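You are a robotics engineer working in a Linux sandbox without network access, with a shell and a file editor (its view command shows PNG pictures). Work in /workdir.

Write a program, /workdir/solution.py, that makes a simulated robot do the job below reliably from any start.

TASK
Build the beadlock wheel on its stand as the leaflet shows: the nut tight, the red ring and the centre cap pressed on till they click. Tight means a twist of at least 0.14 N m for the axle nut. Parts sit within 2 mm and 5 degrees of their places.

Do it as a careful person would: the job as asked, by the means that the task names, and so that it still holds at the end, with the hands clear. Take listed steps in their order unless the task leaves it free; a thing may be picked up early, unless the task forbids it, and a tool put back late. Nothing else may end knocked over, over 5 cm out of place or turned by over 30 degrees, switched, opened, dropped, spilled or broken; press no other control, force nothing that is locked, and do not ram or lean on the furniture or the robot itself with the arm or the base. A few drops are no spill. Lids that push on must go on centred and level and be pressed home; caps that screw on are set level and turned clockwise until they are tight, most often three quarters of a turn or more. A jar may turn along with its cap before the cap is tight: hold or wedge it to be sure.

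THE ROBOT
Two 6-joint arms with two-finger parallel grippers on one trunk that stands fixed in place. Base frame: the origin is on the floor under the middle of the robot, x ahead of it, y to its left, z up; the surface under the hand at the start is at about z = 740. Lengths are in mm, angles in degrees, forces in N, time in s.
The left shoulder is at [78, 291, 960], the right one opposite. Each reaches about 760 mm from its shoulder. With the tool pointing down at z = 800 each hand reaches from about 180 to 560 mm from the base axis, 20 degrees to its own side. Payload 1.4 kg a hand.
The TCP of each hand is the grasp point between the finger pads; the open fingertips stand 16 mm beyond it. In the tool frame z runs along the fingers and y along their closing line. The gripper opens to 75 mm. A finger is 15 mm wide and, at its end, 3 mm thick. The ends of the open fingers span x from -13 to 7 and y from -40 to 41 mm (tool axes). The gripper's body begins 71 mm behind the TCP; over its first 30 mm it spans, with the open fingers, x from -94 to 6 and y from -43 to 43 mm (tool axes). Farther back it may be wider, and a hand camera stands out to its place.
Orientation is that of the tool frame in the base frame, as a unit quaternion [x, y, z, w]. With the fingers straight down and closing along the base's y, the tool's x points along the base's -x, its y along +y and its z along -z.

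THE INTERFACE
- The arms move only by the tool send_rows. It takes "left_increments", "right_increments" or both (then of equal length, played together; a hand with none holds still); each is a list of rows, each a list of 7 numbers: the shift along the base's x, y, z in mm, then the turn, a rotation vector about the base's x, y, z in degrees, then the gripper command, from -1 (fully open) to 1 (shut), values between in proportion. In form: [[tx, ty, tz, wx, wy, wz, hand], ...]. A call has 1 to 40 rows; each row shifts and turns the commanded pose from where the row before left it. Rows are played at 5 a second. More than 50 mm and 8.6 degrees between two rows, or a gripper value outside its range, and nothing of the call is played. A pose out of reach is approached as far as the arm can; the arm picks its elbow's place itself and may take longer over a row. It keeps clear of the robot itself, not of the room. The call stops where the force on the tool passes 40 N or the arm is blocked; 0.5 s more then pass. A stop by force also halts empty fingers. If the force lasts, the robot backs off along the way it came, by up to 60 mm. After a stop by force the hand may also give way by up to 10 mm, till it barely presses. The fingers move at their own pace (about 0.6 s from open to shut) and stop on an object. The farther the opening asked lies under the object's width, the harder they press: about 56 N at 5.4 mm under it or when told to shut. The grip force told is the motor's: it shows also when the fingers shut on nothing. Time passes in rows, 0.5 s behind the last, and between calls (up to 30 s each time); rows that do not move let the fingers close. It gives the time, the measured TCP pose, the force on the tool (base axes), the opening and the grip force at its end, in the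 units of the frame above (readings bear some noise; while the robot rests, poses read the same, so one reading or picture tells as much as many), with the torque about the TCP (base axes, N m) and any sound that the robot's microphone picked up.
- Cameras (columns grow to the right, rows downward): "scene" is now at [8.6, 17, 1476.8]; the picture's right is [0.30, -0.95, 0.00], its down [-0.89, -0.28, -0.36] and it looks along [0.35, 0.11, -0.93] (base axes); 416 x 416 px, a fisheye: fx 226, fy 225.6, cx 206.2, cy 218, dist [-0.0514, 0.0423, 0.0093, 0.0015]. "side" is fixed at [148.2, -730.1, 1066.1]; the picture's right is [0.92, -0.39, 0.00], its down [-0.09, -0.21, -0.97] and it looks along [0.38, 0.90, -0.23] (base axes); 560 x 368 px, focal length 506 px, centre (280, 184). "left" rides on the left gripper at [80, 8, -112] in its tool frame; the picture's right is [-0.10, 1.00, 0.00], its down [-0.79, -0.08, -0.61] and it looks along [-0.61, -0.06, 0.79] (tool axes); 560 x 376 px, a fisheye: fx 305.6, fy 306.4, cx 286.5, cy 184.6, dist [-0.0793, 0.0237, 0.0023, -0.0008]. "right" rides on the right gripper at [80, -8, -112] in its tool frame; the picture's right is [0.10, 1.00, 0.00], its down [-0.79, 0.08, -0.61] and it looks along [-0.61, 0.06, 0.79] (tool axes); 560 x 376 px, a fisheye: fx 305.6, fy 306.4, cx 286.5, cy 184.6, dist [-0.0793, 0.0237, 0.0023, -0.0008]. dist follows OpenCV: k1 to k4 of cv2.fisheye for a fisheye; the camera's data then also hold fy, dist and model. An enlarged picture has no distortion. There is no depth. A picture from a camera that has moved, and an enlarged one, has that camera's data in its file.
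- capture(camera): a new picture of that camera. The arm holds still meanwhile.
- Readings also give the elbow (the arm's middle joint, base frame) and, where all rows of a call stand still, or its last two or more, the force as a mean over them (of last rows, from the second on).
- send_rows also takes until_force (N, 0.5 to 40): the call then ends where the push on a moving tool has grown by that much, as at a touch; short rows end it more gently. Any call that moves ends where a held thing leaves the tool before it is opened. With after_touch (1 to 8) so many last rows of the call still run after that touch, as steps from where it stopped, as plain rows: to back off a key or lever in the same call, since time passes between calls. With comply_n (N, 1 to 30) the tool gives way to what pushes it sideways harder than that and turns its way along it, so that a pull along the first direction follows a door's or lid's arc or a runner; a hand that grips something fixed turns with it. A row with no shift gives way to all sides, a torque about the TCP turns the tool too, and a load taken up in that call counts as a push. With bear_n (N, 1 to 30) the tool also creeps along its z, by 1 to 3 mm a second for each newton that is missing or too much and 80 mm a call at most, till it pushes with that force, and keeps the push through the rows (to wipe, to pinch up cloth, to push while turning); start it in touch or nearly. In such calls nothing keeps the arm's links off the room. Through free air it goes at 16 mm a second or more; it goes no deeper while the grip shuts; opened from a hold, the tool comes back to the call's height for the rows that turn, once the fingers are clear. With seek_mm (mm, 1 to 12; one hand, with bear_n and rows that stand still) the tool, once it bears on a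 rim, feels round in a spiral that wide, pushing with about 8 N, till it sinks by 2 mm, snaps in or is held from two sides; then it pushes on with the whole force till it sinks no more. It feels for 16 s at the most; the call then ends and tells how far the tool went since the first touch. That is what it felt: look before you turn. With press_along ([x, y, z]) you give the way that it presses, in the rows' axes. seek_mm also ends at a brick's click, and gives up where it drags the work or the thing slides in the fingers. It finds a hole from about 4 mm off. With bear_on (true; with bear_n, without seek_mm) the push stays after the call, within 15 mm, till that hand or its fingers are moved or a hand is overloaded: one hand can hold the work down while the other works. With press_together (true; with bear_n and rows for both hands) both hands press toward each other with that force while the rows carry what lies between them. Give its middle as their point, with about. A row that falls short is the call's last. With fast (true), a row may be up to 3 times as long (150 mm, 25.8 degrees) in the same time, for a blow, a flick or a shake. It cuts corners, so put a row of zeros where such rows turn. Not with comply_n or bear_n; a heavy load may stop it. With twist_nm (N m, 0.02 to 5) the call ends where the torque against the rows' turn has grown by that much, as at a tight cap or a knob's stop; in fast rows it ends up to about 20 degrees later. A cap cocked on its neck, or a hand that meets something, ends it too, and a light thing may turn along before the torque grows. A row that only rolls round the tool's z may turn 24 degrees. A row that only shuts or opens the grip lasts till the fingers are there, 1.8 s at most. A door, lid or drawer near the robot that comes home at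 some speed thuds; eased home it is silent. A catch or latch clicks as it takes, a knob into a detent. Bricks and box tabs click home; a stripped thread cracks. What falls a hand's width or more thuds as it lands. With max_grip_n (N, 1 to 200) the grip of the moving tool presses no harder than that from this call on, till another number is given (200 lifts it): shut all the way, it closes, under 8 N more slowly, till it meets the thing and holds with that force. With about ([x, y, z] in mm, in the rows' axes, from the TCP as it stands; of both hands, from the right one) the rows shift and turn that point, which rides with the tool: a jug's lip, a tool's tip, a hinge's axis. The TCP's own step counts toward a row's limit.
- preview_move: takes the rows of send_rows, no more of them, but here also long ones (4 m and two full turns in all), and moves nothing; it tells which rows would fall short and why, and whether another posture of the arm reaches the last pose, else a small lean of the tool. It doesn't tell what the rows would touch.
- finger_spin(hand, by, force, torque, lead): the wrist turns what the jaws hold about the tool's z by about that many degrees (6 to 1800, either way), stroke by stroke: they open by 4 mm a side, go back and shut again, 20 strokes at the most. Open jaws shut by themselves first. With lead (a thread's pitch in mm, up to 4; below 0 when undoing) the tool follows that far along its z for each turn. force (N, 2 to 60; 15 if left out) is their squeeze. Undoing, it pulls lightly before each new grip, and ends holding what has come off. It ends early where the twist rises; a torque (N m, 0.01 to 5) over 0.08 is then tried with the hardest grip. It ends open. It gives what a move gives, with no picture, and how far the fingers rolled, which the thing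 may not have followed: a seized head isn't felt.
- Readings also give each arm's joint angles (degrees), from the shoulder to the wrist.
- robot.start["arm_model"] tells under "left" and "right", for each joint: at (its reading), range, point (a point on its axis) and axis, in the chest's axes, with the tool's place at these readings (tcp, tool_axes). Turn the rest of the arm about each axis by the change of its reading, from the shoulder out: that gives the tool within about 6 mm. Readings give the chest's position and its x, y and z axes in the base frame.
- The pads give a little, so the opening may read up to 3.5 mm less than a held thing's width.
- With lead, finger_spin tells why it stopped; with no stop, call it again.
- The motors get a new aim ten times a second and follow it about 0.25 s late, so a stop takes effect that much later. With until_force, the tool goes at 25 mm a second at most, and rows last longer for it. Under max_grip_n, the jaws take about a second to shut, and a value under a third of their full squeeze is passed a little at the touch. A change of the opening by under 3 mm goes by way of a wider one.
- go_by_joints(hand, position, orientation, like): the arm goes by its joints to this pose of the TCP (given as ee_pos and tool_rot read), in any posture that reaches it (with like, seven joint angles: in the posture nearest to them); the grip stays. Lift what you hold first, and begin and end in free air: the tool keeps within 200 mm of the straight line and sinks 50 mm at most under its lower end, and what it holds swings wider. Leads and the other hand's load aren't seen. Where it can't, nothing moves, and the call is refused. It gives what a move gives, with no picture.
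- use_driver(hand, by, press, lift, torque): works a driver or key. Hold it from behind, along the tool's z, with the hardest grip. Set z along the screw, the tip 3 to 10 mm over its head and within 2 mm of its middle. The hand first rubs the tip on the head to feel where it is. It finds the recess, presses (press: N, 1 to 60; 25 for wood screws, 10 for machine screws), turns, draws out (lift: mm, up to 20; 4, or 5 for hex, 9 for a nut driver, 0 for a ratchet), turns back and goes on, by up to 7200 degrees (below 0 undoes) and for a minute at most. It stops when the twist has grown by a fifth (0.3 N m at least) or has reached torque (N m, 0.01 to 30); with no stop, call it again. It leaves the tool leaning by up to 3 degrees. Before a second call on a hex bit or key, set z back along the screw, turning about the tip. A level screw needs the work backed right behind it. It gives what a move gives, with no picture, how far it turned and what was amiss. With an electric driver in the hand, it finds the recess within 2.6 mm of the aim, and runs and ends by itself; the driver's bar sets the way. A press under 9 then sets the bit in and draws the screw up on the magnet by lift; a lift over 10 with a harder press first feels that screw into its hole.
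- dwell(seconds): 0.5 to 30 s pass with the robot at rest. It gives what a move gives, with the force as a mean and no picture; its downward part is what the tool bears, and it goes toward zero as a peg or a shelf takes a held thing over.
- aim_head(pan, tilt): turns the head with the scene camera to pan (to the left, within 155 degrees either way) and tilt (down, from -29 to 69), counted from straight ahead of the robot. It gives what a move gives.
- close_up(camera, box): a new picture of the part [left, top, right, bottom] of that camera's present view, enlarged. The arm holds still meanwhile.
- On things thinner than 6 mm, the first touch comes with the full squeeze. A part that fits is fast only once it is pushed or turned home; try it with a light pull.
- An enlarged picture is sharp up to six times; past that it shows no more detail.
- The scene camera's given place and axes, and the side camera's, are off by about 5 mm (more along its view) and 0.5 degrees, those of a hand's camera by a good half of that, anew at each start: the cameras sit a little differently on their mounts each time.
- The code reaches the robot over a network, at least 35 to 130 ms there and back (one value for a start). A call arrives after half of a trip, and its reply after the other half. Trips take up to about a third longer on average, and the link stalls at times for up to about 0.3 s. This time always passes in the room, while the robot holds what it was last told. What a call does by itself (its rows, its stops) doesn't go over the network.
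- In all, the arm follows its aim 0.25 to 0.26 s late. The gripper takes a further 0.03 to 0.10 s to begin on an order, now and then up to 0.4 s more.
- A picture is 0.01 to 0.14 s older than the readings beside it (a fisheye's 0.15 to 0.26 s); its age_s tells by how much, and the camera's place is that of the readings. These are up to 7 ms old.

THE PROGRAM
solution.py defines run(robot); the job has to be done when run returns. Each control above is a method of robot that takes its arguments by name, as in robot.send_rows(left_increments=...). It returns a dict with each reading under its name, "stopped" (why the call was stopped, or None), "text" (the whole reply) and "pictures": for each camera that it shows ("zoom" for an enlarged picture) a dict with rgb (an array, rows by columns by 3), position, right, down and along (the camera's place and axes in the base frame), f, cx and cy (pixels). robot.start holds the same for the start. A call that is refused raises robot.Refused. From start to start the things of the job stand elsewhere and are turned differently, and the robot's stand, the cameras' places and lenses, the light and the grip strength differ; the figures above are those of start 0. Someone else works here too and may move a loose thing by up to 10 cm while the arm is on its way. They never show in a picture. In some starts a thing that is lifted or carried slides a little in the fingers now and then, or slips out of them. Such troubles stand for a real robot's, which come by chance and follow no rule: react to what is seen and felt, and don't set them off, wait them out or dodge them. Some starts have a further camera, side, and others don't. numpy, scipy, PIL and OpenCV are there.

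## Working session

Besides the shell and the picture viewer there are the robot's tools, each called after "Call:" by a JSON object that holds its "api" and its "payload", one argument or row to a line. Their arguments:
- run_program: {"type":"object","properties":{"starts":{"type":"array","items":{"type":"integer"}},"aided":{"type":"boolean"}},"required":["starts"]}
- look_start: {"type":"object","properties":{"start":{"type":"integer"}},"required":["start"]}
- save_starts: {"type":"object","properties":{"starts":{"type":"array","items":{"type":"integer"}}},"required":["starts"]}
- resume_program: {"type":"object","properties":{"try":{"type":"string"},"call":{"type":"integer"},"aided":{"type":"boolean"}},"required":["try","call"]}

Start 0 reads:
time: 0.0
left_ee_pos: [298.5, 147.7, 1025.4]
left_tool_rot: [0.002, 1.0, -0.007, -0.003]
left_contact_force: [0.3, 0.9, -0.2]
left_torque: [-0.04, 0.0, -0.01]
left_finger_gap: 75.0
left_gripper_force: 0.1
left_joint angles: [28.0, 11.6, 0.0, 81.5, 86.8, 89.2, 27.7]
left_elbow: [123.7, 263.3, 1222.3]
right_ee_pos: [310.9, -117.9, 957.7]
right_tool_rot: [-0.005, 1.0, 0.007, 0.0]
right_contact_force: [0.7, -0.7, 0.4]
right_torque: [0.03, 0.04, 0.03]
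right_finger_gap: 75.0
right_gripper_force: 0.0
right_joint angles: [31.5, 16.1, 0.0, 91.2, 72.3, 89.3, 30.9]
right_elbow: [141.4, -250.0, 1213.6]
chest position: [0.1, -0.1, 960.1]
chest axes: [[1.0, 0.0, 0.0], [0.0, 1.0, 0.0], [0.0, 0.0, 1.0]]
head pan, tilt: [17.3, 68.8]
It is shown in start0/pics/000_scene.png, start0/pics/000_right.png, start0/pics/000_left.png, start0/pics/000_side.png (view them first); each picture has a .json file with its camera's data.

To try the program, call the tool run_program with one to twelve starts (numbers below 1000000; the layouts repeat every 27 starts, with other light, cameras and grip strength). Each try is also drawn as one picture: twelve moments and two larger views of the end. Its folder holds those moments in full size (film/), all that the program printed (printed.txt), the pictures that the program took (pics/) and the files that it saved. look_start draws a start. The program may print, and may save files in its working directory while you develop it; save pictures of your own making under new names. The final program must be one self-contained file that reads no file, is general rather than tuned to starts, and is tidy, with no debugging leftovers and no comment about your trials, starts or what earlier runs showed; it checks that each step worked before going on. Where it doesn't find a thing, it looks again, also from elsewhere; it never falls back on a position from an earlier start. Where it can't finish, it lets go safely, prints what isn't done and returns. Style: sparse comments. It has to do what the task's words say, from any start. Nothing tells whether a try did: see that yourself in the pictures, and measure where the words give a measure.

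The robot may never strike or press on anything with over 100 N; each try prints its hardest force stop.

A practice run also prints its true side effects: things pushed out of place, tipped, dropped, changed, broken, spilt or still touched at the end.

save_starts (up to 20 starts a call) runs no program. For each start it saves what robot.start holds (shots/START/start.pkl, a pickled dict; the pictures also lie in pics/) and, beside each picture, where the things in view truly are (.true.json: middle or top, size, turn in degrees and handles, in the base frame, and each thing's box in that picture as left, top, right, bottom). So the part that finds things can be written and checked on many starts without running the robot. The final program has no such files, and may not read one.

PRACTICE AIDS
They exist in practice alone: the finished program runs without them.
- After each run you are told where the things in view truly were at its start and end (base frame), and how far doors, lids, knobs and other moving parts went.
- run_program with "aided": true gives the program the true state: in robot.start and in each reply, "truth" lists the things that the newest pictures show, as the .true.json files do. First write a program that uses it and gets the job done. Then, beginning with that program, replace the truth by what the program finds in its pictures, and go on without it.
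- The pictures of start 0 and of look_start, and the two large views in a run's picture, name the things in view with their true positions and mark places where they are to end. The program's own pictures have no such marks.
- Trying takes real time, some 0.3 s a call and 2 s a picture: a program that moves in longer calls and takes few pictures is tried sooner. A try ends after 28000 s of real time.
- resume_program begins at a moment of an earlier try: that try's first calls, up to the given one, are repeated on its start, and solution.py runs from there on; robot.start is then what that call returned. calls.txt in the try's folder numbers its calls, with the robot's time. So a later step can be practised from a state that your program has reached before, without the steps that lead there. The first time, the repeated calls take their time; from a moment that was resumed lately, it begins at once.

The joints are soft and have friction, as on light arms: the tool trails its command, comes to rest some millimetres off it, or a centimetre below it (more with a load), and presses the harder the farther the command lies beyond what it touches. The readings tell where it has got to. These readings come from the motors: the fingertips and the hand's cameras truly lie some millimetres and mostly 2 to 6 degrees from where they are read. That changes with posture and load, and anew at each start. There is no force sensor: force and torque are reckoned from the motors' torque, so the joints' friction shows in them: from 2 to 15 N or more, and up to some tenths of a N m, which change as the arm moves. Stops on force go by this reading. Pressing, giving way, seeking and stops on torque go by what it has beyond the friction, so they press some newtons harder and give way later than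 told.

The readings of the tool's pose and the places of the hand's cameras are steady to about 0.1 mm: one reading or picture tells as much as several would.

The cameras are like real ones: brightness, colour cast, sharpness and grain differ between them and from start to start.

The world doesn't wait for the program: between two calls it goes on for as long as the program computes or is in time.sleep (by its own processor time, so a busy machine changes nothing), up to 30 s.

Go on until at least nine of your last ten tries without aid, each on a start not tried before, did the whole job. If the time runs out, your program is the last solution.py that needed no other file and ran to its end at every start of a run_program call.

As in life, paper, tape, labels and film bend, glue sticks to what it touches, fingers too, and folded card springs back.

```bash
cd /workdir; ls -laR . | head -50; for f in start0/pics/*.json; do echo $f; cat $f; echo; done; nproc; free -g; python3 -V
```

```text
.:
total 16
drwxr-xr-x  4 agent agent 4096 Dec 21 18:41 .
drwxr-xr-x 22 root  root  4096 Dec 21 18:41 ..
drwxr-xr-x  2 agent agent 4096 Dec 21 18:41 pics
drwxr-xr-x  3 agent agent 4096 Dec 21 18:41 start0

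./pics:
total 8
drwxr-xr-x 2 agent agent 4096 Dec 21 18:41 .
drwxr-xr-x 4 agent agent 4096 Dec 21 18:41 ..

./start0:
total 12
drwxr-xr-x 3 agent agent 4096 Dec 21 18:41 .
drwxr-xr-x 4 agent agent 4096 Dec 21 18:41 ..
drwxr-xr-x 2 agent agent 4096 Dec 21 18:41 pics

./start0/pics:
total 1092
drwxr-xr-x 2 agent agent   4096 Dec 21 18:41 .
drwxr-xr-x 3 agent agent   4096 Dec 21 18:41 ..
-rw-r--r-- 1 agent agent    272 Jan  1  1970 000_left.json
-rw-r--r-- 1 agent agent 302438 Jan  1  1970 000_left.png
-rw-r--r-- 1 agent agent    272 Jan  1  1970 000_right.json
-rw-r--r-- 1 agent agent 287141 Jan  1  1970 000_right.png
-rw-r--r-- 1 agent agent    265 Jan  1  1970 000_scene.json
-rw-r--r-- 1 agent agent 235846 Jan  1  1970 000_scene.png
-rw-r--r-- 1 agent agent    196 Jan  1  1970 000_side.json
-rw-r--r-- 1 agent agent 260287 Jan  1  1970 000_side.png
start0/pics/000_left.json
{"position": [218.7, 157.3, 1137.1], "right": [0.1, 0.9949, -0.0155], "down": [0.7895, -0.0699, 0.6097], "along": [0.6056, -0.0733, -0.7924], "f": 305.6, "cx": 286.5, "cy": 184.6, "fy": 306.4, "dist": [-0.0793, 0.0237, 0.0023, -0.0008], "model": "fisheye", "age_s": 0.188}
start0/pics/000_right.json
{"position": [230.9, -128.5, 1069.5], "right": [-0.109, 0.994, 0.0124], "down": [0.7855, 0.0785, 0.6138], "along": [0.6092, 0.0767, -0.7893], "f": 305.6, "cx": 286.5, "cy": 184.6, "fy": 306.4, "dist": [-0.0793, 0.0237, 0.0023, -0.0008], "model": "fisheye", "age_s": 0.195}
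start0/pics/000_scene.json
{"position": [8.6, 17.0, 1476.8], "right": [0.2972, -0.9548, 0.0], "down": [-0.8899, -0.277, -0.3624], "along": [0.346, 0.1077, -0.932], "f": 226.0, "cx": 206.2, "cy": 218.0, "fy": 225.6, "dist": [-0.0514, 0.0423, 0.0093, 0.0015], "model": "fisheye", "age_s": 0.24}
start0/pics/000_side.json
{"position": [148.2, -730.1, 1066.1], "right": [0.9191, -0.3941, 0.0], "down": [-0.0893, -0.2084, -0.974], "along": [0.3838, 0.8952, -0.2267], "f": 505.5, "cx": 280.0, "cy": 184.0, "age_s": 0.092}
2
               total        used        free      shared  buff/cache   available
Mem:               3           0           3           0           0           3
Swap:              0           0           0
Python 3.13.15
```

View /workdir/start0/pics/000_scene.png

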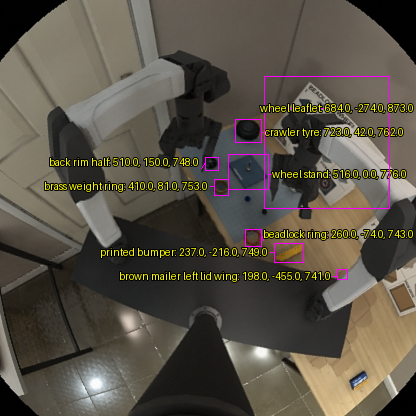

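View /workdir/start0/pics/000_right.png

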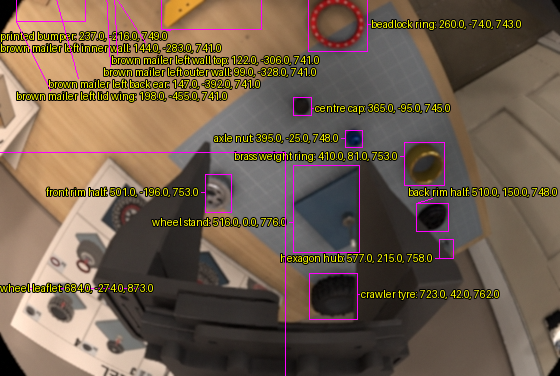

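View /workdir/start0/pics/000_left.png

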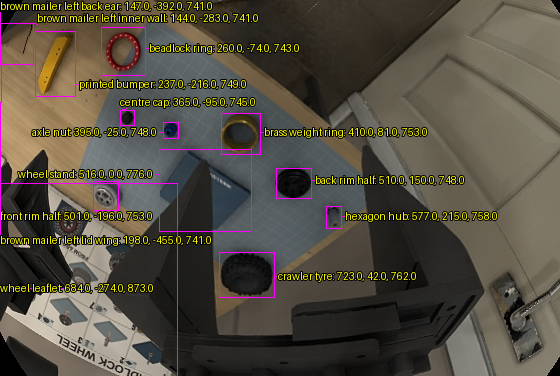

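View /workdir/start0/pics/000_side.png

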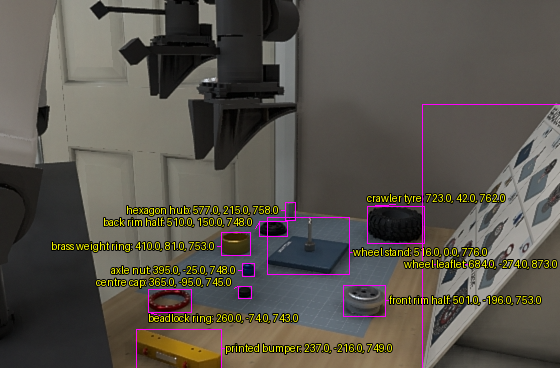

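Call:
{"api": "save_starts", "payload": {
  "starts": [0,1,2,3,4,5,6,7,8,9,10,11,12,13,14,15,16,17,18,19]
}}

```text
shots/0: start.pkl, pics/000_scene.true.json, pics/000_right.true.json, pics/000_left.true.json, pics/000_side.true.json
shots/1: start.pkl, pics/000_scene.true.json, pics/000_right.true.json, pics/000_left.true.json, pics/000_side.true.json
shots/2: start.pkl, pics/000_scene.true.json, pics/000_right.true.json, pics/000_left.true.json, pics/000_side.true.json
shots/3: start.pkl, pics/000_scene.true.json, pics/000_right.true.json, pics/000_left.true.json, pics/000_side.true.json
shots/4: start.pkl, pics/000_scene.true.json, pics/000_right.true.json, pics/000_left.true.json, pics/000_side.true.json
shots/5: start.pkl, pics/000_scene.true.json, pics/000_right.true.json, pics/000_left.true.json, pics/000_side.true.json
shots/6: start.pkl, pics/000_scene.true.json, pics/000_right.true.json, pics/000_left.true.json, pics/000_side.true.json
shots/7: start.pkl, pics/000_scene.true.json, pics/000_right.true.json, pics/000_left.true.json, pics/000_side.true.json
shots/8: start.pkl, pics/000_scene.true.json, pics/000_right.true.json, pics/000_left.true.json, pics/000_side.true.json
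shots/9: start.pkl, pics/000_scene.true.json, pics/000_right.true.json, pics/000_left.true.json, pics/000_side.true.json
shots/10: start.pkl, pics/000_scene.true.json, pics/000_right.true.json, pics/000_left.true.json, pics/000_side.true.json
shots/11: start.pkl, pics/000_scene.true.json, pics/000_right.true.json, pics/000_left.true.json, pics/000_side.true.json
shots/12: start.pkl, pics/000_scene.true.json, pics/000_right.true.json, pics/000_left.true.json, pics/000_side.true.json
shots/13: start.pkl, pics/000_scene.true.json, pics/000_right.true.json, pics/000_left.true.json, pics/000_side.true.json
shots/14: start.pkl, pics/000_scene.true.json, pics/000_right.true.json, pics/000_left.true.json, pics/000_side.true.json
shots/15: start.pkl, pics/000_scene.true.json, pics/000_right.true.json, pics/000_left.true.json, pics/000_side.true.json
shots/16: start.pkl, pics/000_scene.true.json, pics/000_right.true.json, pics/000_left.true.json, pics/000_side.true.json
shots/17: start.pkl, pics/000_scene.true.json, pics/000_right.true.json, pics/000_left.true.json, pics/000_side.true.json
shots/18: start.pkl, pics/000_scene.true.json, pics/000_right.true.json, pics/000_left.true.json, pics/000_side.true.json
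shots/19: start.pkl, pics/000_scene.true.json, pics/000_right.true.json, pics/000_left.true.json, pics/000_side.true.json
```

Call:
{"api": "save_starts", "payload": {
  "starts": [20,21,22,23,24,25,26]
}}

```text
shots/20: start.pkl, pics/000_scene.true.json, pics/000_right.true.json, pics/000_left.true.json, pics/000_side.true.json
shots/21: start.pkl, pics/000_scene.true.json, pics/000_right.true.json, pics/000_left.true.json, pics/000_side.true.json
shots/22: start.pkl, pics/000_scene.true.json, pics/000_right.true.json, pics/000_left.true.json, pics/000_side.true.json
shots/23: start.pkl, pics/000_scene.true.json, pics/000_right.true.json, pics/000_left.true.json, pics/000_side.true.json
shots/24: start.pkl, pics/000_scene.true.json, pics/000_right.true.json, pics/000_left.true.json, pics/000_side.true.json
shots/25: start.pkl, pics/000_scene.true.json, pics/000_right.true.json, pics/000_left.true.json, pics/000_side.true.json
shots/26: start.pkl, pics/000_scene.true.json, pics/000_right.true.json, pics/000_left.true.json, pics/000_side.true.json
```

```bash
cd /workdir; ls shots/0 shots/0/pics; cat shots/0/pics/000_left.true.json; python3 -c "
import pickle
s=pickle.load(open('shots/0/start.pkl','rb'))
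for k,v in s.items():
    if k!='pictures': print(k, repr(v))
for k,v in s['pictures'].items(): print(k,{a:(b if a!='rgb' else b.shape) for a,b in v.items()})
"; pip list 2>/dev/null
```

```text
shots/0:
pics
start.pkl

shots/0/pics:
000_left.json
000_left.png
000_left.true.json
000_right.json
000_right.png
000_right.true.json
000_scene.json
000_scene.png
000_scene.true.json
000_side.json
000_side.png
000_side.true.json
{"time_s": 0.0, "things": [{"name": "hexagon hub", "centre": [577.0, 215.0, 758.0], "size": [22.0, 22.0, 36.0], "yaw": 100.0, "tilt": 0, "foot_top_z": [740.0, 775.0], "box": [326, 206, 341, 228]}, {"name": "back rim half", "centre": [510.0, 150.0, 748.0], "size": [56.0, 56.0, 15.0], "yaw": -101.0, "tilt": 0, "foot_top_z": [740.0, 755.0], "box": [276, 168, 311, 198]}, {"name": "brass weight ring", "centre": [410.0, 81.0, 753.0], "size": [51.0, 51.0, 26.0], "yaw": 33.0, "tilt": 0, "foot_top_z": [740.0, 766.0], "box": [221, 113, 260, 154]}, {"name": "crawler tyre", "centre": [723.0, 42.0, 762.0], "size": [106.0, 106.0, 44.0], "yaw": -104.0, "tilt": 0, "foot_top_z": [740.0, 784.0], "box": [219, 252, 274, 297]}, {"name": "front rim half", "centre": [501.0, -196.0, 753.0], "size": [56.0, 56.0, 25.0], "yaw": -152.0, "tilt": 0, "foot_top_z": [740.0, 765.0], "box": [93, 181, 118, 210]}, {"name": "axle nut", "centre": [395.0, -25.0, 748.0], "size": [20.0, 20.0, 17.0], "yaw": 106.0, "tilt": 0, "foot_top_z": [740.0, 757.0], "box": [163, 122, 178, 138]}, {"name": "beadlock ring", "centre": [260.0, -74.0, 743.0], "size": [58.0, 58.0, 7.0], "yaw": -88.0, "tilt": 0, "foot_top_z": [740.0, 747.0], "box": [101, 27, 145, 75]}, {"name": "centre cap", "centre": [365.0, -95.0, 745.0], "size": [19.0, 19.0, 11.0], "yaw": 129.0, "tilt": 0, "foot_top_z": [740.0, 751.0], "box": [120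, 110, 134, 125]}, {"name": "printed bumper", "centre": [237.0, -216.0, 749.0], "size": [116.0, 24.0, 17.0], "yaw": -51.0, "tilt": 0, "foot_top_z": [740.0, 757.0], "box": [35, 31, 75, 96]}, {"name": "wheel stand", "centre": [516.0, 0.0, 776.0], "size": [124.0, 110.0, 73.0], "yaw": -135.0, "tilt": 0, "foot_top_z": [740.0, 813.0], "box": [159, 149, 251, 231]}, {"name": "brown mailer left inner wall", "centre": [144.0, -283.0, 741.0], "handles": [[159.0, -269.0, 741.0]], "moves": "turns", "axis": [0.71, -0.71, 0.0], "pivot": [124.0, -303.0, 741.0], "now": -0.0, "shut_open": [90.0, 0.0], "box": [0, 23, 33, 64]}, {"name": "brown mailer left wall top", "centre": [122.0, -306.0, 741.0], "moves": "turns", "axis": [0.71, -0.71, 0.0], "pivot": [119.0, -308.0, 741.0], "now": -0.0, "shut_open": [90.0, 0.0]}, {"name": "brown mailer left outer wall", "centre": [99.0, -328.0, 741.0], "moves": "turns", "axis": [0.71, -0.71, 0.0], "pivot": [78.0, -349.0, 741.0], "now": -0.0, "shut_open": [90.0, 0.0]}, {"name": "brown mailer left back ear", "centre": [147.0, -392.0, 741.0], "handles": [[157.0, -377.0, 741.0]], "moves": "turns", "axis": [0.71, -0.71, 0.0], "pivot": [133.0, -409.0, 741.0], "now": 0.0, "shut_open": [90.0, 0.0], "box": [-18, 44, 1, 65]}, {"name": "brown mailer left lid wing", "centre": [198.0, -455.0, 741.0], "handles": [[219.0, -448.0, 741.0]], "moves": "turns", "axis": [0.71, -0.71, 0.0], "pivot": [182.0, -469.0, 741.0], "now": 0.0, "shut_open": [90.0, 0.0], "box": [-29, 46, 1, 102]}, {"name": "wheel leaflet", "centre": [684.0, -274.0, 873.0], "size": [420.0, 193.0, 265.0], "yaw": -134.0, "tilt": 0, "foot_top_z": [740.0, 1005.0], "box": [-11, 183, 177, 394]}]}stopped None
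text 'time: 0.0\nleft_ee_pos: [298.5, 147.7, 1025.4]\nleft_tool_rot: [0.002, 1.0, -0.007, -0.003]\nleft_contact_force: [0.3, 0.9, -0.2]\nleft_torque: [-0.04, 0.0, -0.01]\nleft_finger_gap: 75.0\nleft_gripper_force: 0.1\nleft_joint angles: [28.0, 11.6, 0.0, 81.5, 86.8, 89.2, 27.7]\nleft_elbow: [123.7, 263.3, 1222.3]\nright_ee_pos: [310.9, -117.9, 957.7]\nright_tool_rot: [-0.005, 1.0, 0.007, 0.0]\nright_contact_force: [0.7, -0.7, 0.4]\nright_torque: [0.03, 0.04, 0.03]\nright_finger_gap: 75.0\nright_gripper_force: 0.0\nright_joint angles: [31.5, 16.1, 0.0, 91.2, 72.3, 89.3, 30.9]\nright_elbow: [141.4, -250.0, 1213.6]\nchest position: [0.1, -0.1, 960.1]\nchest axes: [[1.0, 0.0, 0.0], [0.0, 1.0, 0.0], [0.0, 0.0, 1.0]]\nhead pan, tilt: [17.3, 68.8]'
time 0.0
left_ee_pos [298.5, 147.7, 1025.4]
left_tool_rot [0.002, 1.0, -0.007, -0.003]
left_contact_force [0.3, 0.9, -0.2]
left_torque [-0.04, 0.0, -0.01]
left_finger_gap 75.0
left_gripper_force 0.1
left_joint angles [28.0, 11.6, 0.0, 81.5, 86.8, 89.2, 27.7]
left_elbow [123.7, 263.3, 1222.3]
right_ee_pos [310.9, -117.9, 957.7]
right_tool_rot [-0.005, 1.0, 0.007, 0.0]
right_contact_force [0.7, -0.7, 0.4]
right_torque [0.03, 0.04, 0.03]
right_finger_gap 75.0
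right_gripper_force 0.0
right_joint angles [31.5, 16.1, 0.0, 91.2, 72.3, 89.3, 30.9]
right_elbow [141.4, -250.0, 1213.6]
chest position [0.1, -0.1, 960.1]
chest axes [[1.0, 0.0, 0.0], [0.0, 1.0, 0.0], [0.0, 0.0, 1.0]]
head pan, tilt [17.3, 68.8]
arm_model {'left': {'at': [27.96, 11.56, 0.0, 81.5, 86.84, 89.19, 27.74], 'range': [[-148.0, 173.0], [-88.0, 118.0], [0.0, 0.0], [2.0, 175.0], [-88.0, 88.0], [2.0, 178.0], [-118.0, 118.0]], 'point': [[60.0, 300.0, -40.9], [77.7, 290.6, 0.0], [77.7, 290.6, 0.0], [124.4, 265.8, 258.6], [343.3, 149.6, 305.5], [378.3, 131.0, 231.5], [343.3, 149.1, 196.2]], 'axis': [[0.0, 0.0, -1.0], [0.4689, 0.8833, 0.0], [0.0, 0.0, 0.0], [0.4689, 0.8833, 0.0], [0.4689, 0.8833, 0.0], [0.8833, -0.4689, 0.0017], [0.0052, 0.0133, 0.9999]], 'slides': [False, False, False, False, False, False, False], 'tcp': [298.6, 147.5, 65.4], 'tool_axes': [[-1.0, 0.0038, 0.0051], [0.0037, 0.9999, -0.0133], [-0.0052, -0.0133, -0.9999]]}, 'right': {'at': [31.46, 16.06, 0.0, 91.24, 72.26, 89.31, 30.86], 'range': [[-148.0, 173.0], [-88.0, 118.0], [0.0, 0.0], [2.0, 175.0], [-88.0, 88.0], [2.0, 178.0], [-118.0, 118.0]], 'point': [[60.0, -300.0, -40.9], [77.0, -289.5, 0.0], [77.0, -289.5, 0.0], [139.3, -251.4, 253.7], [354.1, -120.1, 238.1], [388.3, -99.2, 164.5], [354.6, -119.3, 128.8]], 'axis': [[0.0, 0.0, 1.0], [-0.5218, 0.8531, 0.0], [0.0, 0.0, 0.0], [-0.5218, 0.8531, 0.0], [-0.5218, 0.8531, 0.0], [-0.853, -0.5218, -0.0078], [0.0003, 0.0144, -0.9999]], 'slides': [False, False, False, False, False, False, False], 'tcp': [310.7, -117.8, -2.2], 'tool_axes': [[-0.9999, -0.0105, -0.0005], [-0.0105, 0.9998, 0.0144], [0.0003, 0.0144, -0.9999]]}}
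scene {'position': array([   8.6,   17. , 1476.8]), 'right': array([ 0.2972, -0.9548,  0.    ]), 'down': array([-0.8899, -0.277 , -0.3624]), 'along': array([ 0.346 ,  0.1077, -0.932 ]), 'f': 226.0, 'cx': 206.2, 'cy': 218.0, 'fy': 225.6, 'dist': array([-0.0514,  0.0423,  0.0093,  0.0015]), 'model': 'fisheye', 'age_s': 0.24, 'rgb': (416, 416, 3)}
right {'position': array([ 230.9, -128.5, 1069.5]), 'right': array([-0.109 ,  0.994 ,  0.0124]), 'down': array([0.7855, 0.0785, 0.6138]), 'along': array([ 0.6092,  0.0767, -0.7893]), 'f': 305.6, 'cx': 286.5, 'cy': 184.6, 'fy': 306.4, 'dist': array([-0.0793,  0.0237,  0.0023, -0.0008]), 'model': 'fisheye', 'age_s': 0.195, 'rgb': (376, 560, 3)}
left {'position': array([ 218.7,  157.3, 1137.1]), 'right': array([ 0.1   ,  0.9949, -0.0155]), 'down': array([ 0.7895, -0.0699,  0.6097]), 'along': array([ 0.6056, -0.0733, -0.7924]), 'f': 305.6, 'cx': 286.5, 'cy': 184.6, 'fy': 306.4, 'dist': array([-0.0793,  0.0237,  0.0023, -0.0008]), 'model': 'fisheye', 'age_s': 0.188, 'rgb': (376, 560, 3)}
side {'position': array([ 148.2, -730.1, 1066.1]), 'right': array([ 0.9191, -0.3941,  0.    ]), 'down': array([-0.0893, -0.2084, -0.974 ]), 'along': array([ 0.3838,  0.8952, -0.2267]), 'f': 505.5, 'cx': 280.0, 'cy': 184.0, 'age_s': 0.092, 'rgb': (368, 560, 3)}
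```

```bash
cd /workdir; cat > lay.py <<'E'
import json,pickle,glob
for s in range(27):
    T={}
    for f in glob.glob(f'shots/{s}/pics/*.true.json'):
        for t in json.load(open(f))['things']: T[t['name']]=t
    st=pickle.load(open(f'shots/{s}/start.pkl','rb'))
    print('==',s,list(st['pictures']),st['left_ee_pos'],st['right_ee_pos'],st['head pan, tilt'],st['chest position'])
    for n,t in T.items():
        if 'size' in t: print('   ',n,t['centre'],t['size'],t['yaw'],t['tilt'],t['foot_top_z'][0])
E
python3 lay.py | head -120; python3 -c "
import numpy,scipy,cv2,PIL;print(numpy.__version__,scipy.__version__,cv2.__version__,PIL.__version__)"; python3 -c "import torch" ; python3 -c "import matplotlib"; python3 -c "import sklearn"; which gcc cc
```

```text
== 0 ['scene', 'right', 'left', 'side'] [298.5, 147.7, 1025.4] [310.9, -117.9, 957.7] [17.3, 68.8] [0.1, -0.1, 960.1]
    hexagon hub [577.0, 215.0, 758.0] [22.0, 22.0, 36.0] 100.0 0 740.0
    back rim half [510.0, 150.0, 748.0] [56.0, 56.0, 15.0] -101.0 0 740.0
    brass weight ring [410.0, 81.0, 753.0] [51.0, 51.0, 26.0] 33.0 0 740.0
    crawler tyre [723.0, 42.0, 762.0] [106.0, 106.0, 44.0] -104.0 0 740.0
    front rim half [501.0, -196.0, 753.0] [56.0, 56.0, 25.0] -152.0 0 740.0
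    axle nut [395.0, -25.0, 748.0] [20.0, 20.0, 17.0] 106.0 0 740.0
    beadlock ring [260.0, -74.0, 743.0] [58.0, 58.0, 7.0] -88.0 0 740.0
    centre cap [365.0, -95.0, 745.0] [19.0, 19.0, 11.0] 129.0 0 740.0
    printed bumper [237.0, -216.0, 749.0] [116.0, 24.0, 17.0] -51.0 0 740.0
    wheel stand [516.0, 0.0, 776.0] [124.0, 110.0, 73.0] -135.0 0 740.0
    wheel leaflet [684.0, -274.0, 873.0] [420.0, 193.0, 265.0] -134.0 0 740.0
== 1 ['scene', 'right', 'left', 'side'] [286.9, 418.9, 1019.6] [328.4, -217.1, 957.0] [25.9, 46.7] [-0.1, -0.1, 960.2]
    hexagon hub [377.0, 61.0, 758.0] [22.0, 22.0, 36.0] 158.0 0 740.0
    back rim half [472.0, 163.0, 748.0] [56.0, 56.0, 15.0] 15.0 0 740.0
    brass weight ring [236.0, 9.0, 753.0] [51.0, 51.0, 26.0] -152.0 0 740.0
    crawler tyre [591.0, 41.0, 762.0] [106.0, 106.0, 44.0] 92.0 0 740.0
    front rim half [301.0, -135.0, 753.0] [56.0, 56.0, 25.0] 154.0 0 740.0
    axle nut [494.0, -115.0, 748.0] [20.0, 20.0, 17.0] -76.0 0 740.0
    beadlock ring [356.0, -229.0, 743.0] [58.0, 58.0, 7.0] -13.0 0 740.0
    centre cap [255.0, -78.0, 745.0] [19.0, 19.0, 11.0] 25.0 0 740.0
    wheel leaflet [566.0, -316.0, 873.0] [420.0, 193.0, 265.0] -128.0 0 740.0
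    wheel stand [410.0, -35.0, 776.0] [124.0, 110.0, 73.0] -135.0 0 740.0
    printed bumper [131.0, -251.0, 749.0] [116.0, 24.0, 17.0] -51.0 0 740.0
== 2 ['scene', 'right', 'left', 'side'] [331.7, 214.6, 956.3] [266.8, -42.1, 957.8] [18.4, 66.2] [-0.1, -0.2, 960.1]
    hexagon hub [350.0, 168.0, 758.0] [22.0, 22.0, 36.0] -35.0 0 740.0
    back rim half [320.0, 329.0, 748.0] [56.0, 56.0, 15.0] 13.0 0 740.0
    brass weight ring [381.0, -103.0, 753.0] [51.0, 51.0, 26.0] 50.0 0 740.0
    crawler tyre [472.0, 311.0, 762.0] [106.0, 106.0, 44.0] -101.0 0 740.0
    front rim half [467.0, 32.0, 753.0] [56.0, 56.0, 25.0] -161.0 0 740.0
    axle nut [365.0, 72.0, 748.0] [20.0, 20.0, 17.0] -16.0 0 740.0
    beadlock ring [583.0, 102.0, 743.0] [58.0, 58.0, 7.0] -93.0 0 740.0
    centre cap [312.0, 68.0, 745.0] [19.0, 19.0, 11.0] -90.0 0 740.0
    wheel stand [465.0, 165.0, 776.0] [124.0, 110.0, 73.0] -90.0 0 740.0
    printed bumper [420.0, -185.0, 749.0] [116.0, 24.0, 17.0] -6.0 0 740.0
    wheel leaflet [740.0, 110.0, 873.0] [420.0, 193.0, 265.0] -90.0 0 740.0
== 3 ['scene', 'right', 'left', 'side'] [304.4, 140.4, 957.1] [311.2, -116.1, 957.9] [30.5, 47.4] [-0.0, 0.1, 959.8]
    hexagon hub [313.0, -21.0, 758.0] [22.0, 22.0, 36.0] 0.0 0 740.0
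    back rim half [535.0, -67.0, 748.0] [56.0, 56.0, 15.0] -177.0 0 740.0
    brass weight ring [462.0, -73.0, 753.0] [51.0, 51.0, 26.0] -90.0 0 740.0
    crawler tyre [511.0, 242.0, 762.0] [106.0, 106.0, 44.0] -9.0 0 740.0
    front rim half [359.0, 215.0, 753.0] [56.0, 56.0, 25.0] -47.0 0 740.0
    axle nut [322.0, -71.0, 748.0] [20.0, 20.0, 17.0] -4.0 0 740.0
    beadlock ring [358.0, -165.0, 743.0] [58.0, 58.0, 7.0] -108.0 0 740.0
    centre cap [356.0, 72.0, 745.0] [19.0, 19.0, 11.0] 86.0 0 740.0
    wheel stand [465.0, 65.0, 776.0] [124.0, 110.0, 73.0] -90.0 0 740.0
    printed bumper [420.0, -285.0, 749.0] [116.0, 24.0, 17.0] -6.0 0 740.0
== 4 ['scene', 'right', 'left', 'side'] [271.7, 447.3, 954.7] [306.0, -128.3, 983.9] [-25.1, 48.4] [0.0, -0.1, 960.0]
    hexagon hub [409.0, 69.0, 758.0] [22.0, 22.0, 36.0] 83.0 0 740.0
    back rim half [526.0, 205.0, 748.0] [56.0, 56.0, 15.0] -118.0 0 740.0
    brass weight ring [474.0, 121.0, 753.0] [51.0, 51.0, 26.0] 23.0 0 740.0
    crawler tyre [679.0, -3.0, 762.0] [106.0, 106.0, 44.0] -142.0 0 740.0
    front rim half [384.0, -154.0, 753.0] [56.0, 56.0, 25.0] 124.0 0 740.0
    axle nut [250.0, -172.0, 748.0] [20.0, 20.0, 17.0] 52.0 0 740.0
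    beadlock ring [520.0, -164.0, 743.0] [58.0, 58.0, 7.0] 139.0 0 740.0
    centre cap [291.0, -13.0, 745.0] [19.0, 19.0, 11.0] 57.0 0 740.0
    printed bumper [202.0, -251.0, 749.0] [116.0, 24.0, 17.0] -51.0 0 740.0
    wheel stand [481.0, -35.0, 776.0] [124.0, 110.0, 73.0] -135.0 0 740.0
    wheel leaflet [650.0, -277.0, 873.0] [420.0, 193.0, 265.0] -136.0 0 740.0
== 5 ['scene', 'right', 'left', 'side'] [285.9, 174.7, 998.2] [266.0, -70.2, 1005.9] [-13.7, 39.6] [0.1, -0.1, 960.0]
    hexagon hub [503.0, 232.0, 758.0] [22.0, 22.0, 36.0] -3.0 0 740.0
    back rim half [594.0, 261.0, 748.0] [56.0, 56.0, 15.0] 93.0 0 740.0
    brass weight ring [417.0, 64.0, 753.0] [51.0, 51.0, 26.0] 85.0 0 740.0
    crawler tyre [683.0, 131.0, 762.0] [106.0, 106.0, 44.0] -61.0 0 740.0
    front rim half [500.0, -88.0, 753.0] [56.0, 56.0, 25.0] -143.0 0 740.0
    axle nut [426.0, -51.0, 748.0] [20.0, 20.0, 17.0] -120.0 0 740.0
    beadlock ring [338.0, -73.0, 743.0] [58.0, 58.0, 7.0] 176.0 0 740.0
    centre cap [663.0, -3.0, 745.0] [19.0, 19.0, 11.0] -168.0 0 740.0
    printed bumper [272.0, -180.0, 749.0] [116.0, 24.0, 17.0] -51.0 0 740.0
    wheel stand [552.0, 35.0, 776.0] [124.0, 110.0, 73.0] -135.0 0 740.0
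== 6 ['scene', 'right', 'left', 'side'] [298.5, 150.0, 1014.8] [307.9, -123.5, 957.3] [13.8, 68.8] [0.2, 0.2, 960.0]
    hexagon hub [507.0, -86.0, 758.0] [22.0, 22.0, 36.0] 163.0 0 740.0
    back rim half [511.0, 285.0, 748.0] [56.0, 56.0, 15.0] 75.0 0 740.0
    brass weight ring [478.0, 193.0, 753.0] [51.0, 51.0, 26.0] 129.0 0 740.0
    crawler tyre [667.0, 88.0, 762.0] [106.0, 106.0, 44.0] 149.0 0 740.0
    front rim half [408.0, -115.0, 753.0] [56.0, 56.0, 25.0] 96.0 0 740.0
    axle nut [375.0, -40.0, 748.0] [20.0, 20.0, 17.0] 144.0 0 740.0
    beadlock ring [307.0, 3.0, 743.0] [58.0, 58.0, 7.0] 29.0 0 740.0
    centre cap [558.0, -44.0, 745.0] [19.0, 19.0, 11.0] 24.0 0 740.0
    printed bumper [202.0, -180.0, 749.0] [116.0, 24.0, 17.0] -51.0 0 740.0
    wheel stand [481.0, 35.0, 776.0] [124.0, 110.0, 73.0] -135.0 0 740.0
    wheel leaflet [655.0, -219.0, 873.0] [420.0, 193.0, 265.0] -139.0 0 740.0
== 7 ['scene', 'right', 'left', 'side'] [311.6, 113.7, 990.2] [345.0, -187.7, 956.9] [-1.6, 68.8] [-0.0, 0.2, 959.9]
    hexagon hub [485.0, -81.0, 758.0] [22.0, 22.0, 36.0] -61.0 0 740.0
    back rim half [301.0, 45.0, 748.0] [56.0, 56.0, 15.0] 126.0 0 740.0
    brass weight ring [394.0, 136.0, 753.0] [51.0, 51.0, 26.0] -19.0 0 740.0
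    crawler tyre [645.0, 83.0, 762.0] [106.0, 106.0, 44.0] -133.0 0 740.0
    front rim half [251.0, -89.0, 753.0] [56.0, 56.0, 25.0] 172.0 0 740.0
    axle nut [569.0, 198.0, 748.0] [20.0, 20.0, 17.0] 88.0 0 740.0
    beadlock ring [586.0, -56.0, 743.0] [58.0, 58.0, 7.0] 58.0 0 740.0
    centre cap [368.0, -158.0, 745.0] [19.0, 19.0, 11.0] 112.0 0 740.0
    printed bumper [202.0, -180.0, 749.0] [116.0, 24.0, 17.0] -51.0 0 740.0
    wheel stand [481.0, 35.0, 776.0] [124.0, 110.0, 73.0] -135.0 0 740.0
    wheel leaflet [713.0, -190.0, 873.0] [420.0, 193.0, 265.0] -138.0 0 740.0
== 8 ['scene', 'right', 'left', 'side'] [302.9, 385.7, 954.5] [303.7, -252.7, 990.3] [1.6, 48.0] [0.0, -0.1, 960.1]
    hexagon hub [314.0, -200.0, 758.0] [22.0, 22.0, 36.0] 93.0 0 740.0
    back rim half [566.0, 71.0, 748.0] [56.0, 56.0, 15.0] 0.0 0 740.0
    brass weight ring [431.0, -27.0, 753.0] [51.0, 51.0, 26.0] 107.0 0 740.0
    crawler tyre [717.0, -43.0, 762.0] [106.0, 106.0, 44.0] -49.0 0 740.0
    front rim half [450.0, -158.0, 753.0] [56.0, 56.0, 25.0] 134.0 0 740.0
    axle nut [677.0, -154.0, 748.0] [20.0, 20.0, 17.0] 44.0 0 740.0
    beadlock ring [460.0, -293.0, 743.0] [58.0, 58.0, 7.0] 138.0 0 740.0
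    centre cap [340.0, -150.0, 745.0] [19.0, 19.0, 11.0] 173.0 0 740.0
    printed bumper [272.0, -322.0, 749.0] [116.0, 24.0, 17.0] -51.0 0 740.0
    wheel stand [552.0, -106.0, 776.0] [124.0, 110.0, 73.0] -135.0 0 740.0
== 9 ['scene', 'right', 'left', 'side'] [355.9, 172.2, 957.5] [355.2, -170.0, 957.4] [-0.8, 44.2] [0.2, 0.1, 960.0]
    hexagon hub [606.0, 6.0, 758.0] [22.0, 22.0, 36.0] 71.0 0 740.0
    back rim half [499.0, -127.0, 748.0] [56.0, 56.0, 15.0] -134.0 0 740.0
    brass weight ring [452.0, 197.0, 753.0] [51.0, 51.0, 26.0] -115.0 0 740.0
    crawler tyre [659.0, 103.0, 762.0] [106.0, 106.0, 44.0] -124.0 0 740.0
    front rim half [417.0, -174.0, 753.0] [56.0, 56.0, 25.0] -95.0 0 740.0
    axle nut [561.0, -53.0, 748.0] [20.0, 20.0, 17.0] 150.0 0 740.0
    beadlock ring [350.0, -50.0, 743.0] [58.0, 58.0, 7.0] -52.0 0 740.0
    centre cap [423.0, 142.0, 745.0] [19.0, 19.0, 11.0] -32.0 0 740.0
    printed bumper [202.0, -180.0, 749.0] [116.0, 24.0, 17.0] -51.0 0 740.0
    wheel stand [481.0, 35.0, 776.0] [124.0, 110.0, 73.0] -135.0 0 740.0
    wheel leaflet [603.0, -257.0, 873.0] [420.0, 193.0, 265.0] -138.0 0 740.0
== 10 ['scene', 'right', 'left', 'side'] [252.1, 107.2, 1013.8] [252.5, -98.2, 1018.6] [-20.2, 58.2] [-0.0, -0.1, 960.0]
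    hexagon hub [325.0, 96.0, 758.0] [22.0, 22.0, 36.0] -35.0 0 740.0
    back rim half [330.0, 304.0, 748.0] [56.0, 56.0, 15.0] -2.0 0 740.0
2.3.5 1.16.1 4.12.0 12.3.0Traceback (most recent call last):
  File "<string>", line 1, in <module>
    import torch
ModuleNotFoundError: No module named 'torch'
Traceback (most recent call last):
  File "<string>", line 1, in <module>
    import matplotlib
ModuleNotFoundError: No module named 'matplotlib'
Traceback (most recent call last):
  File "<string>", line 1, in <module>
    import sklearn
ModuleNotFoundError: No module named 'sklearn'
which: no gcc in (/usr/local/sbin:/usr/local/bin:/usr/sbin:/usr/bin:/sbin:/bin)
which: no cc in (/usr/local/sbin:/usr/local/bin:/usr/sbin:/usr/bin:/sbin:/bin)
```

```bash
cd /workdir; cat > mont.py <<'E'
import sys,cv2,numpy as np
def mont(files,out,cols=3,scale=1.0):
    ims=[cv2.imread(f) for f in files]
    ims=[cv2.resize(i,None,fx=scale,fy=scale,interpolation=cv2.INTER_AREA if scale<1 else cv2.INTER_CUBIC) for i in ims]
    h=max(i.shape[0] for i in ims);w=max(i.shape[1] for i in ims)
    rows=(len(ims)+cols-1)//cols
    M=np.zeros((rows*h,cols*w,3),np.uint8)
    for k,i in enumerate(ims):
        M[k//cols*h:k//cols*h+i.shape[0],k%cols*w:k%cols*w+i.shape[1]]=i
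        cv2.putText(M,'/'.join(files[k].split('/')[-3:]).replace('pics/',''),(k%cols*w+3,k//cols*h+12),0,0.4,(0,255,255),1)
    cv2.imwrite(out,M)
if __name__=='__main__':
    mont(sys.argv[4:],sys.argv[1],int(sys.argv[2]),float(sys.argv[3]))
E
mkdir -p v; python3 mont.py v/a.png 3 1 shots/{1,2,3,4,5,6,7,8,9}/pics/000_left.png;python3 mont.py v/b.png 4 1 shots/{1,2,3,4,5,6,7,8,9,10,11,12}/pics/000_scene.png
```

```text
(no output)
```

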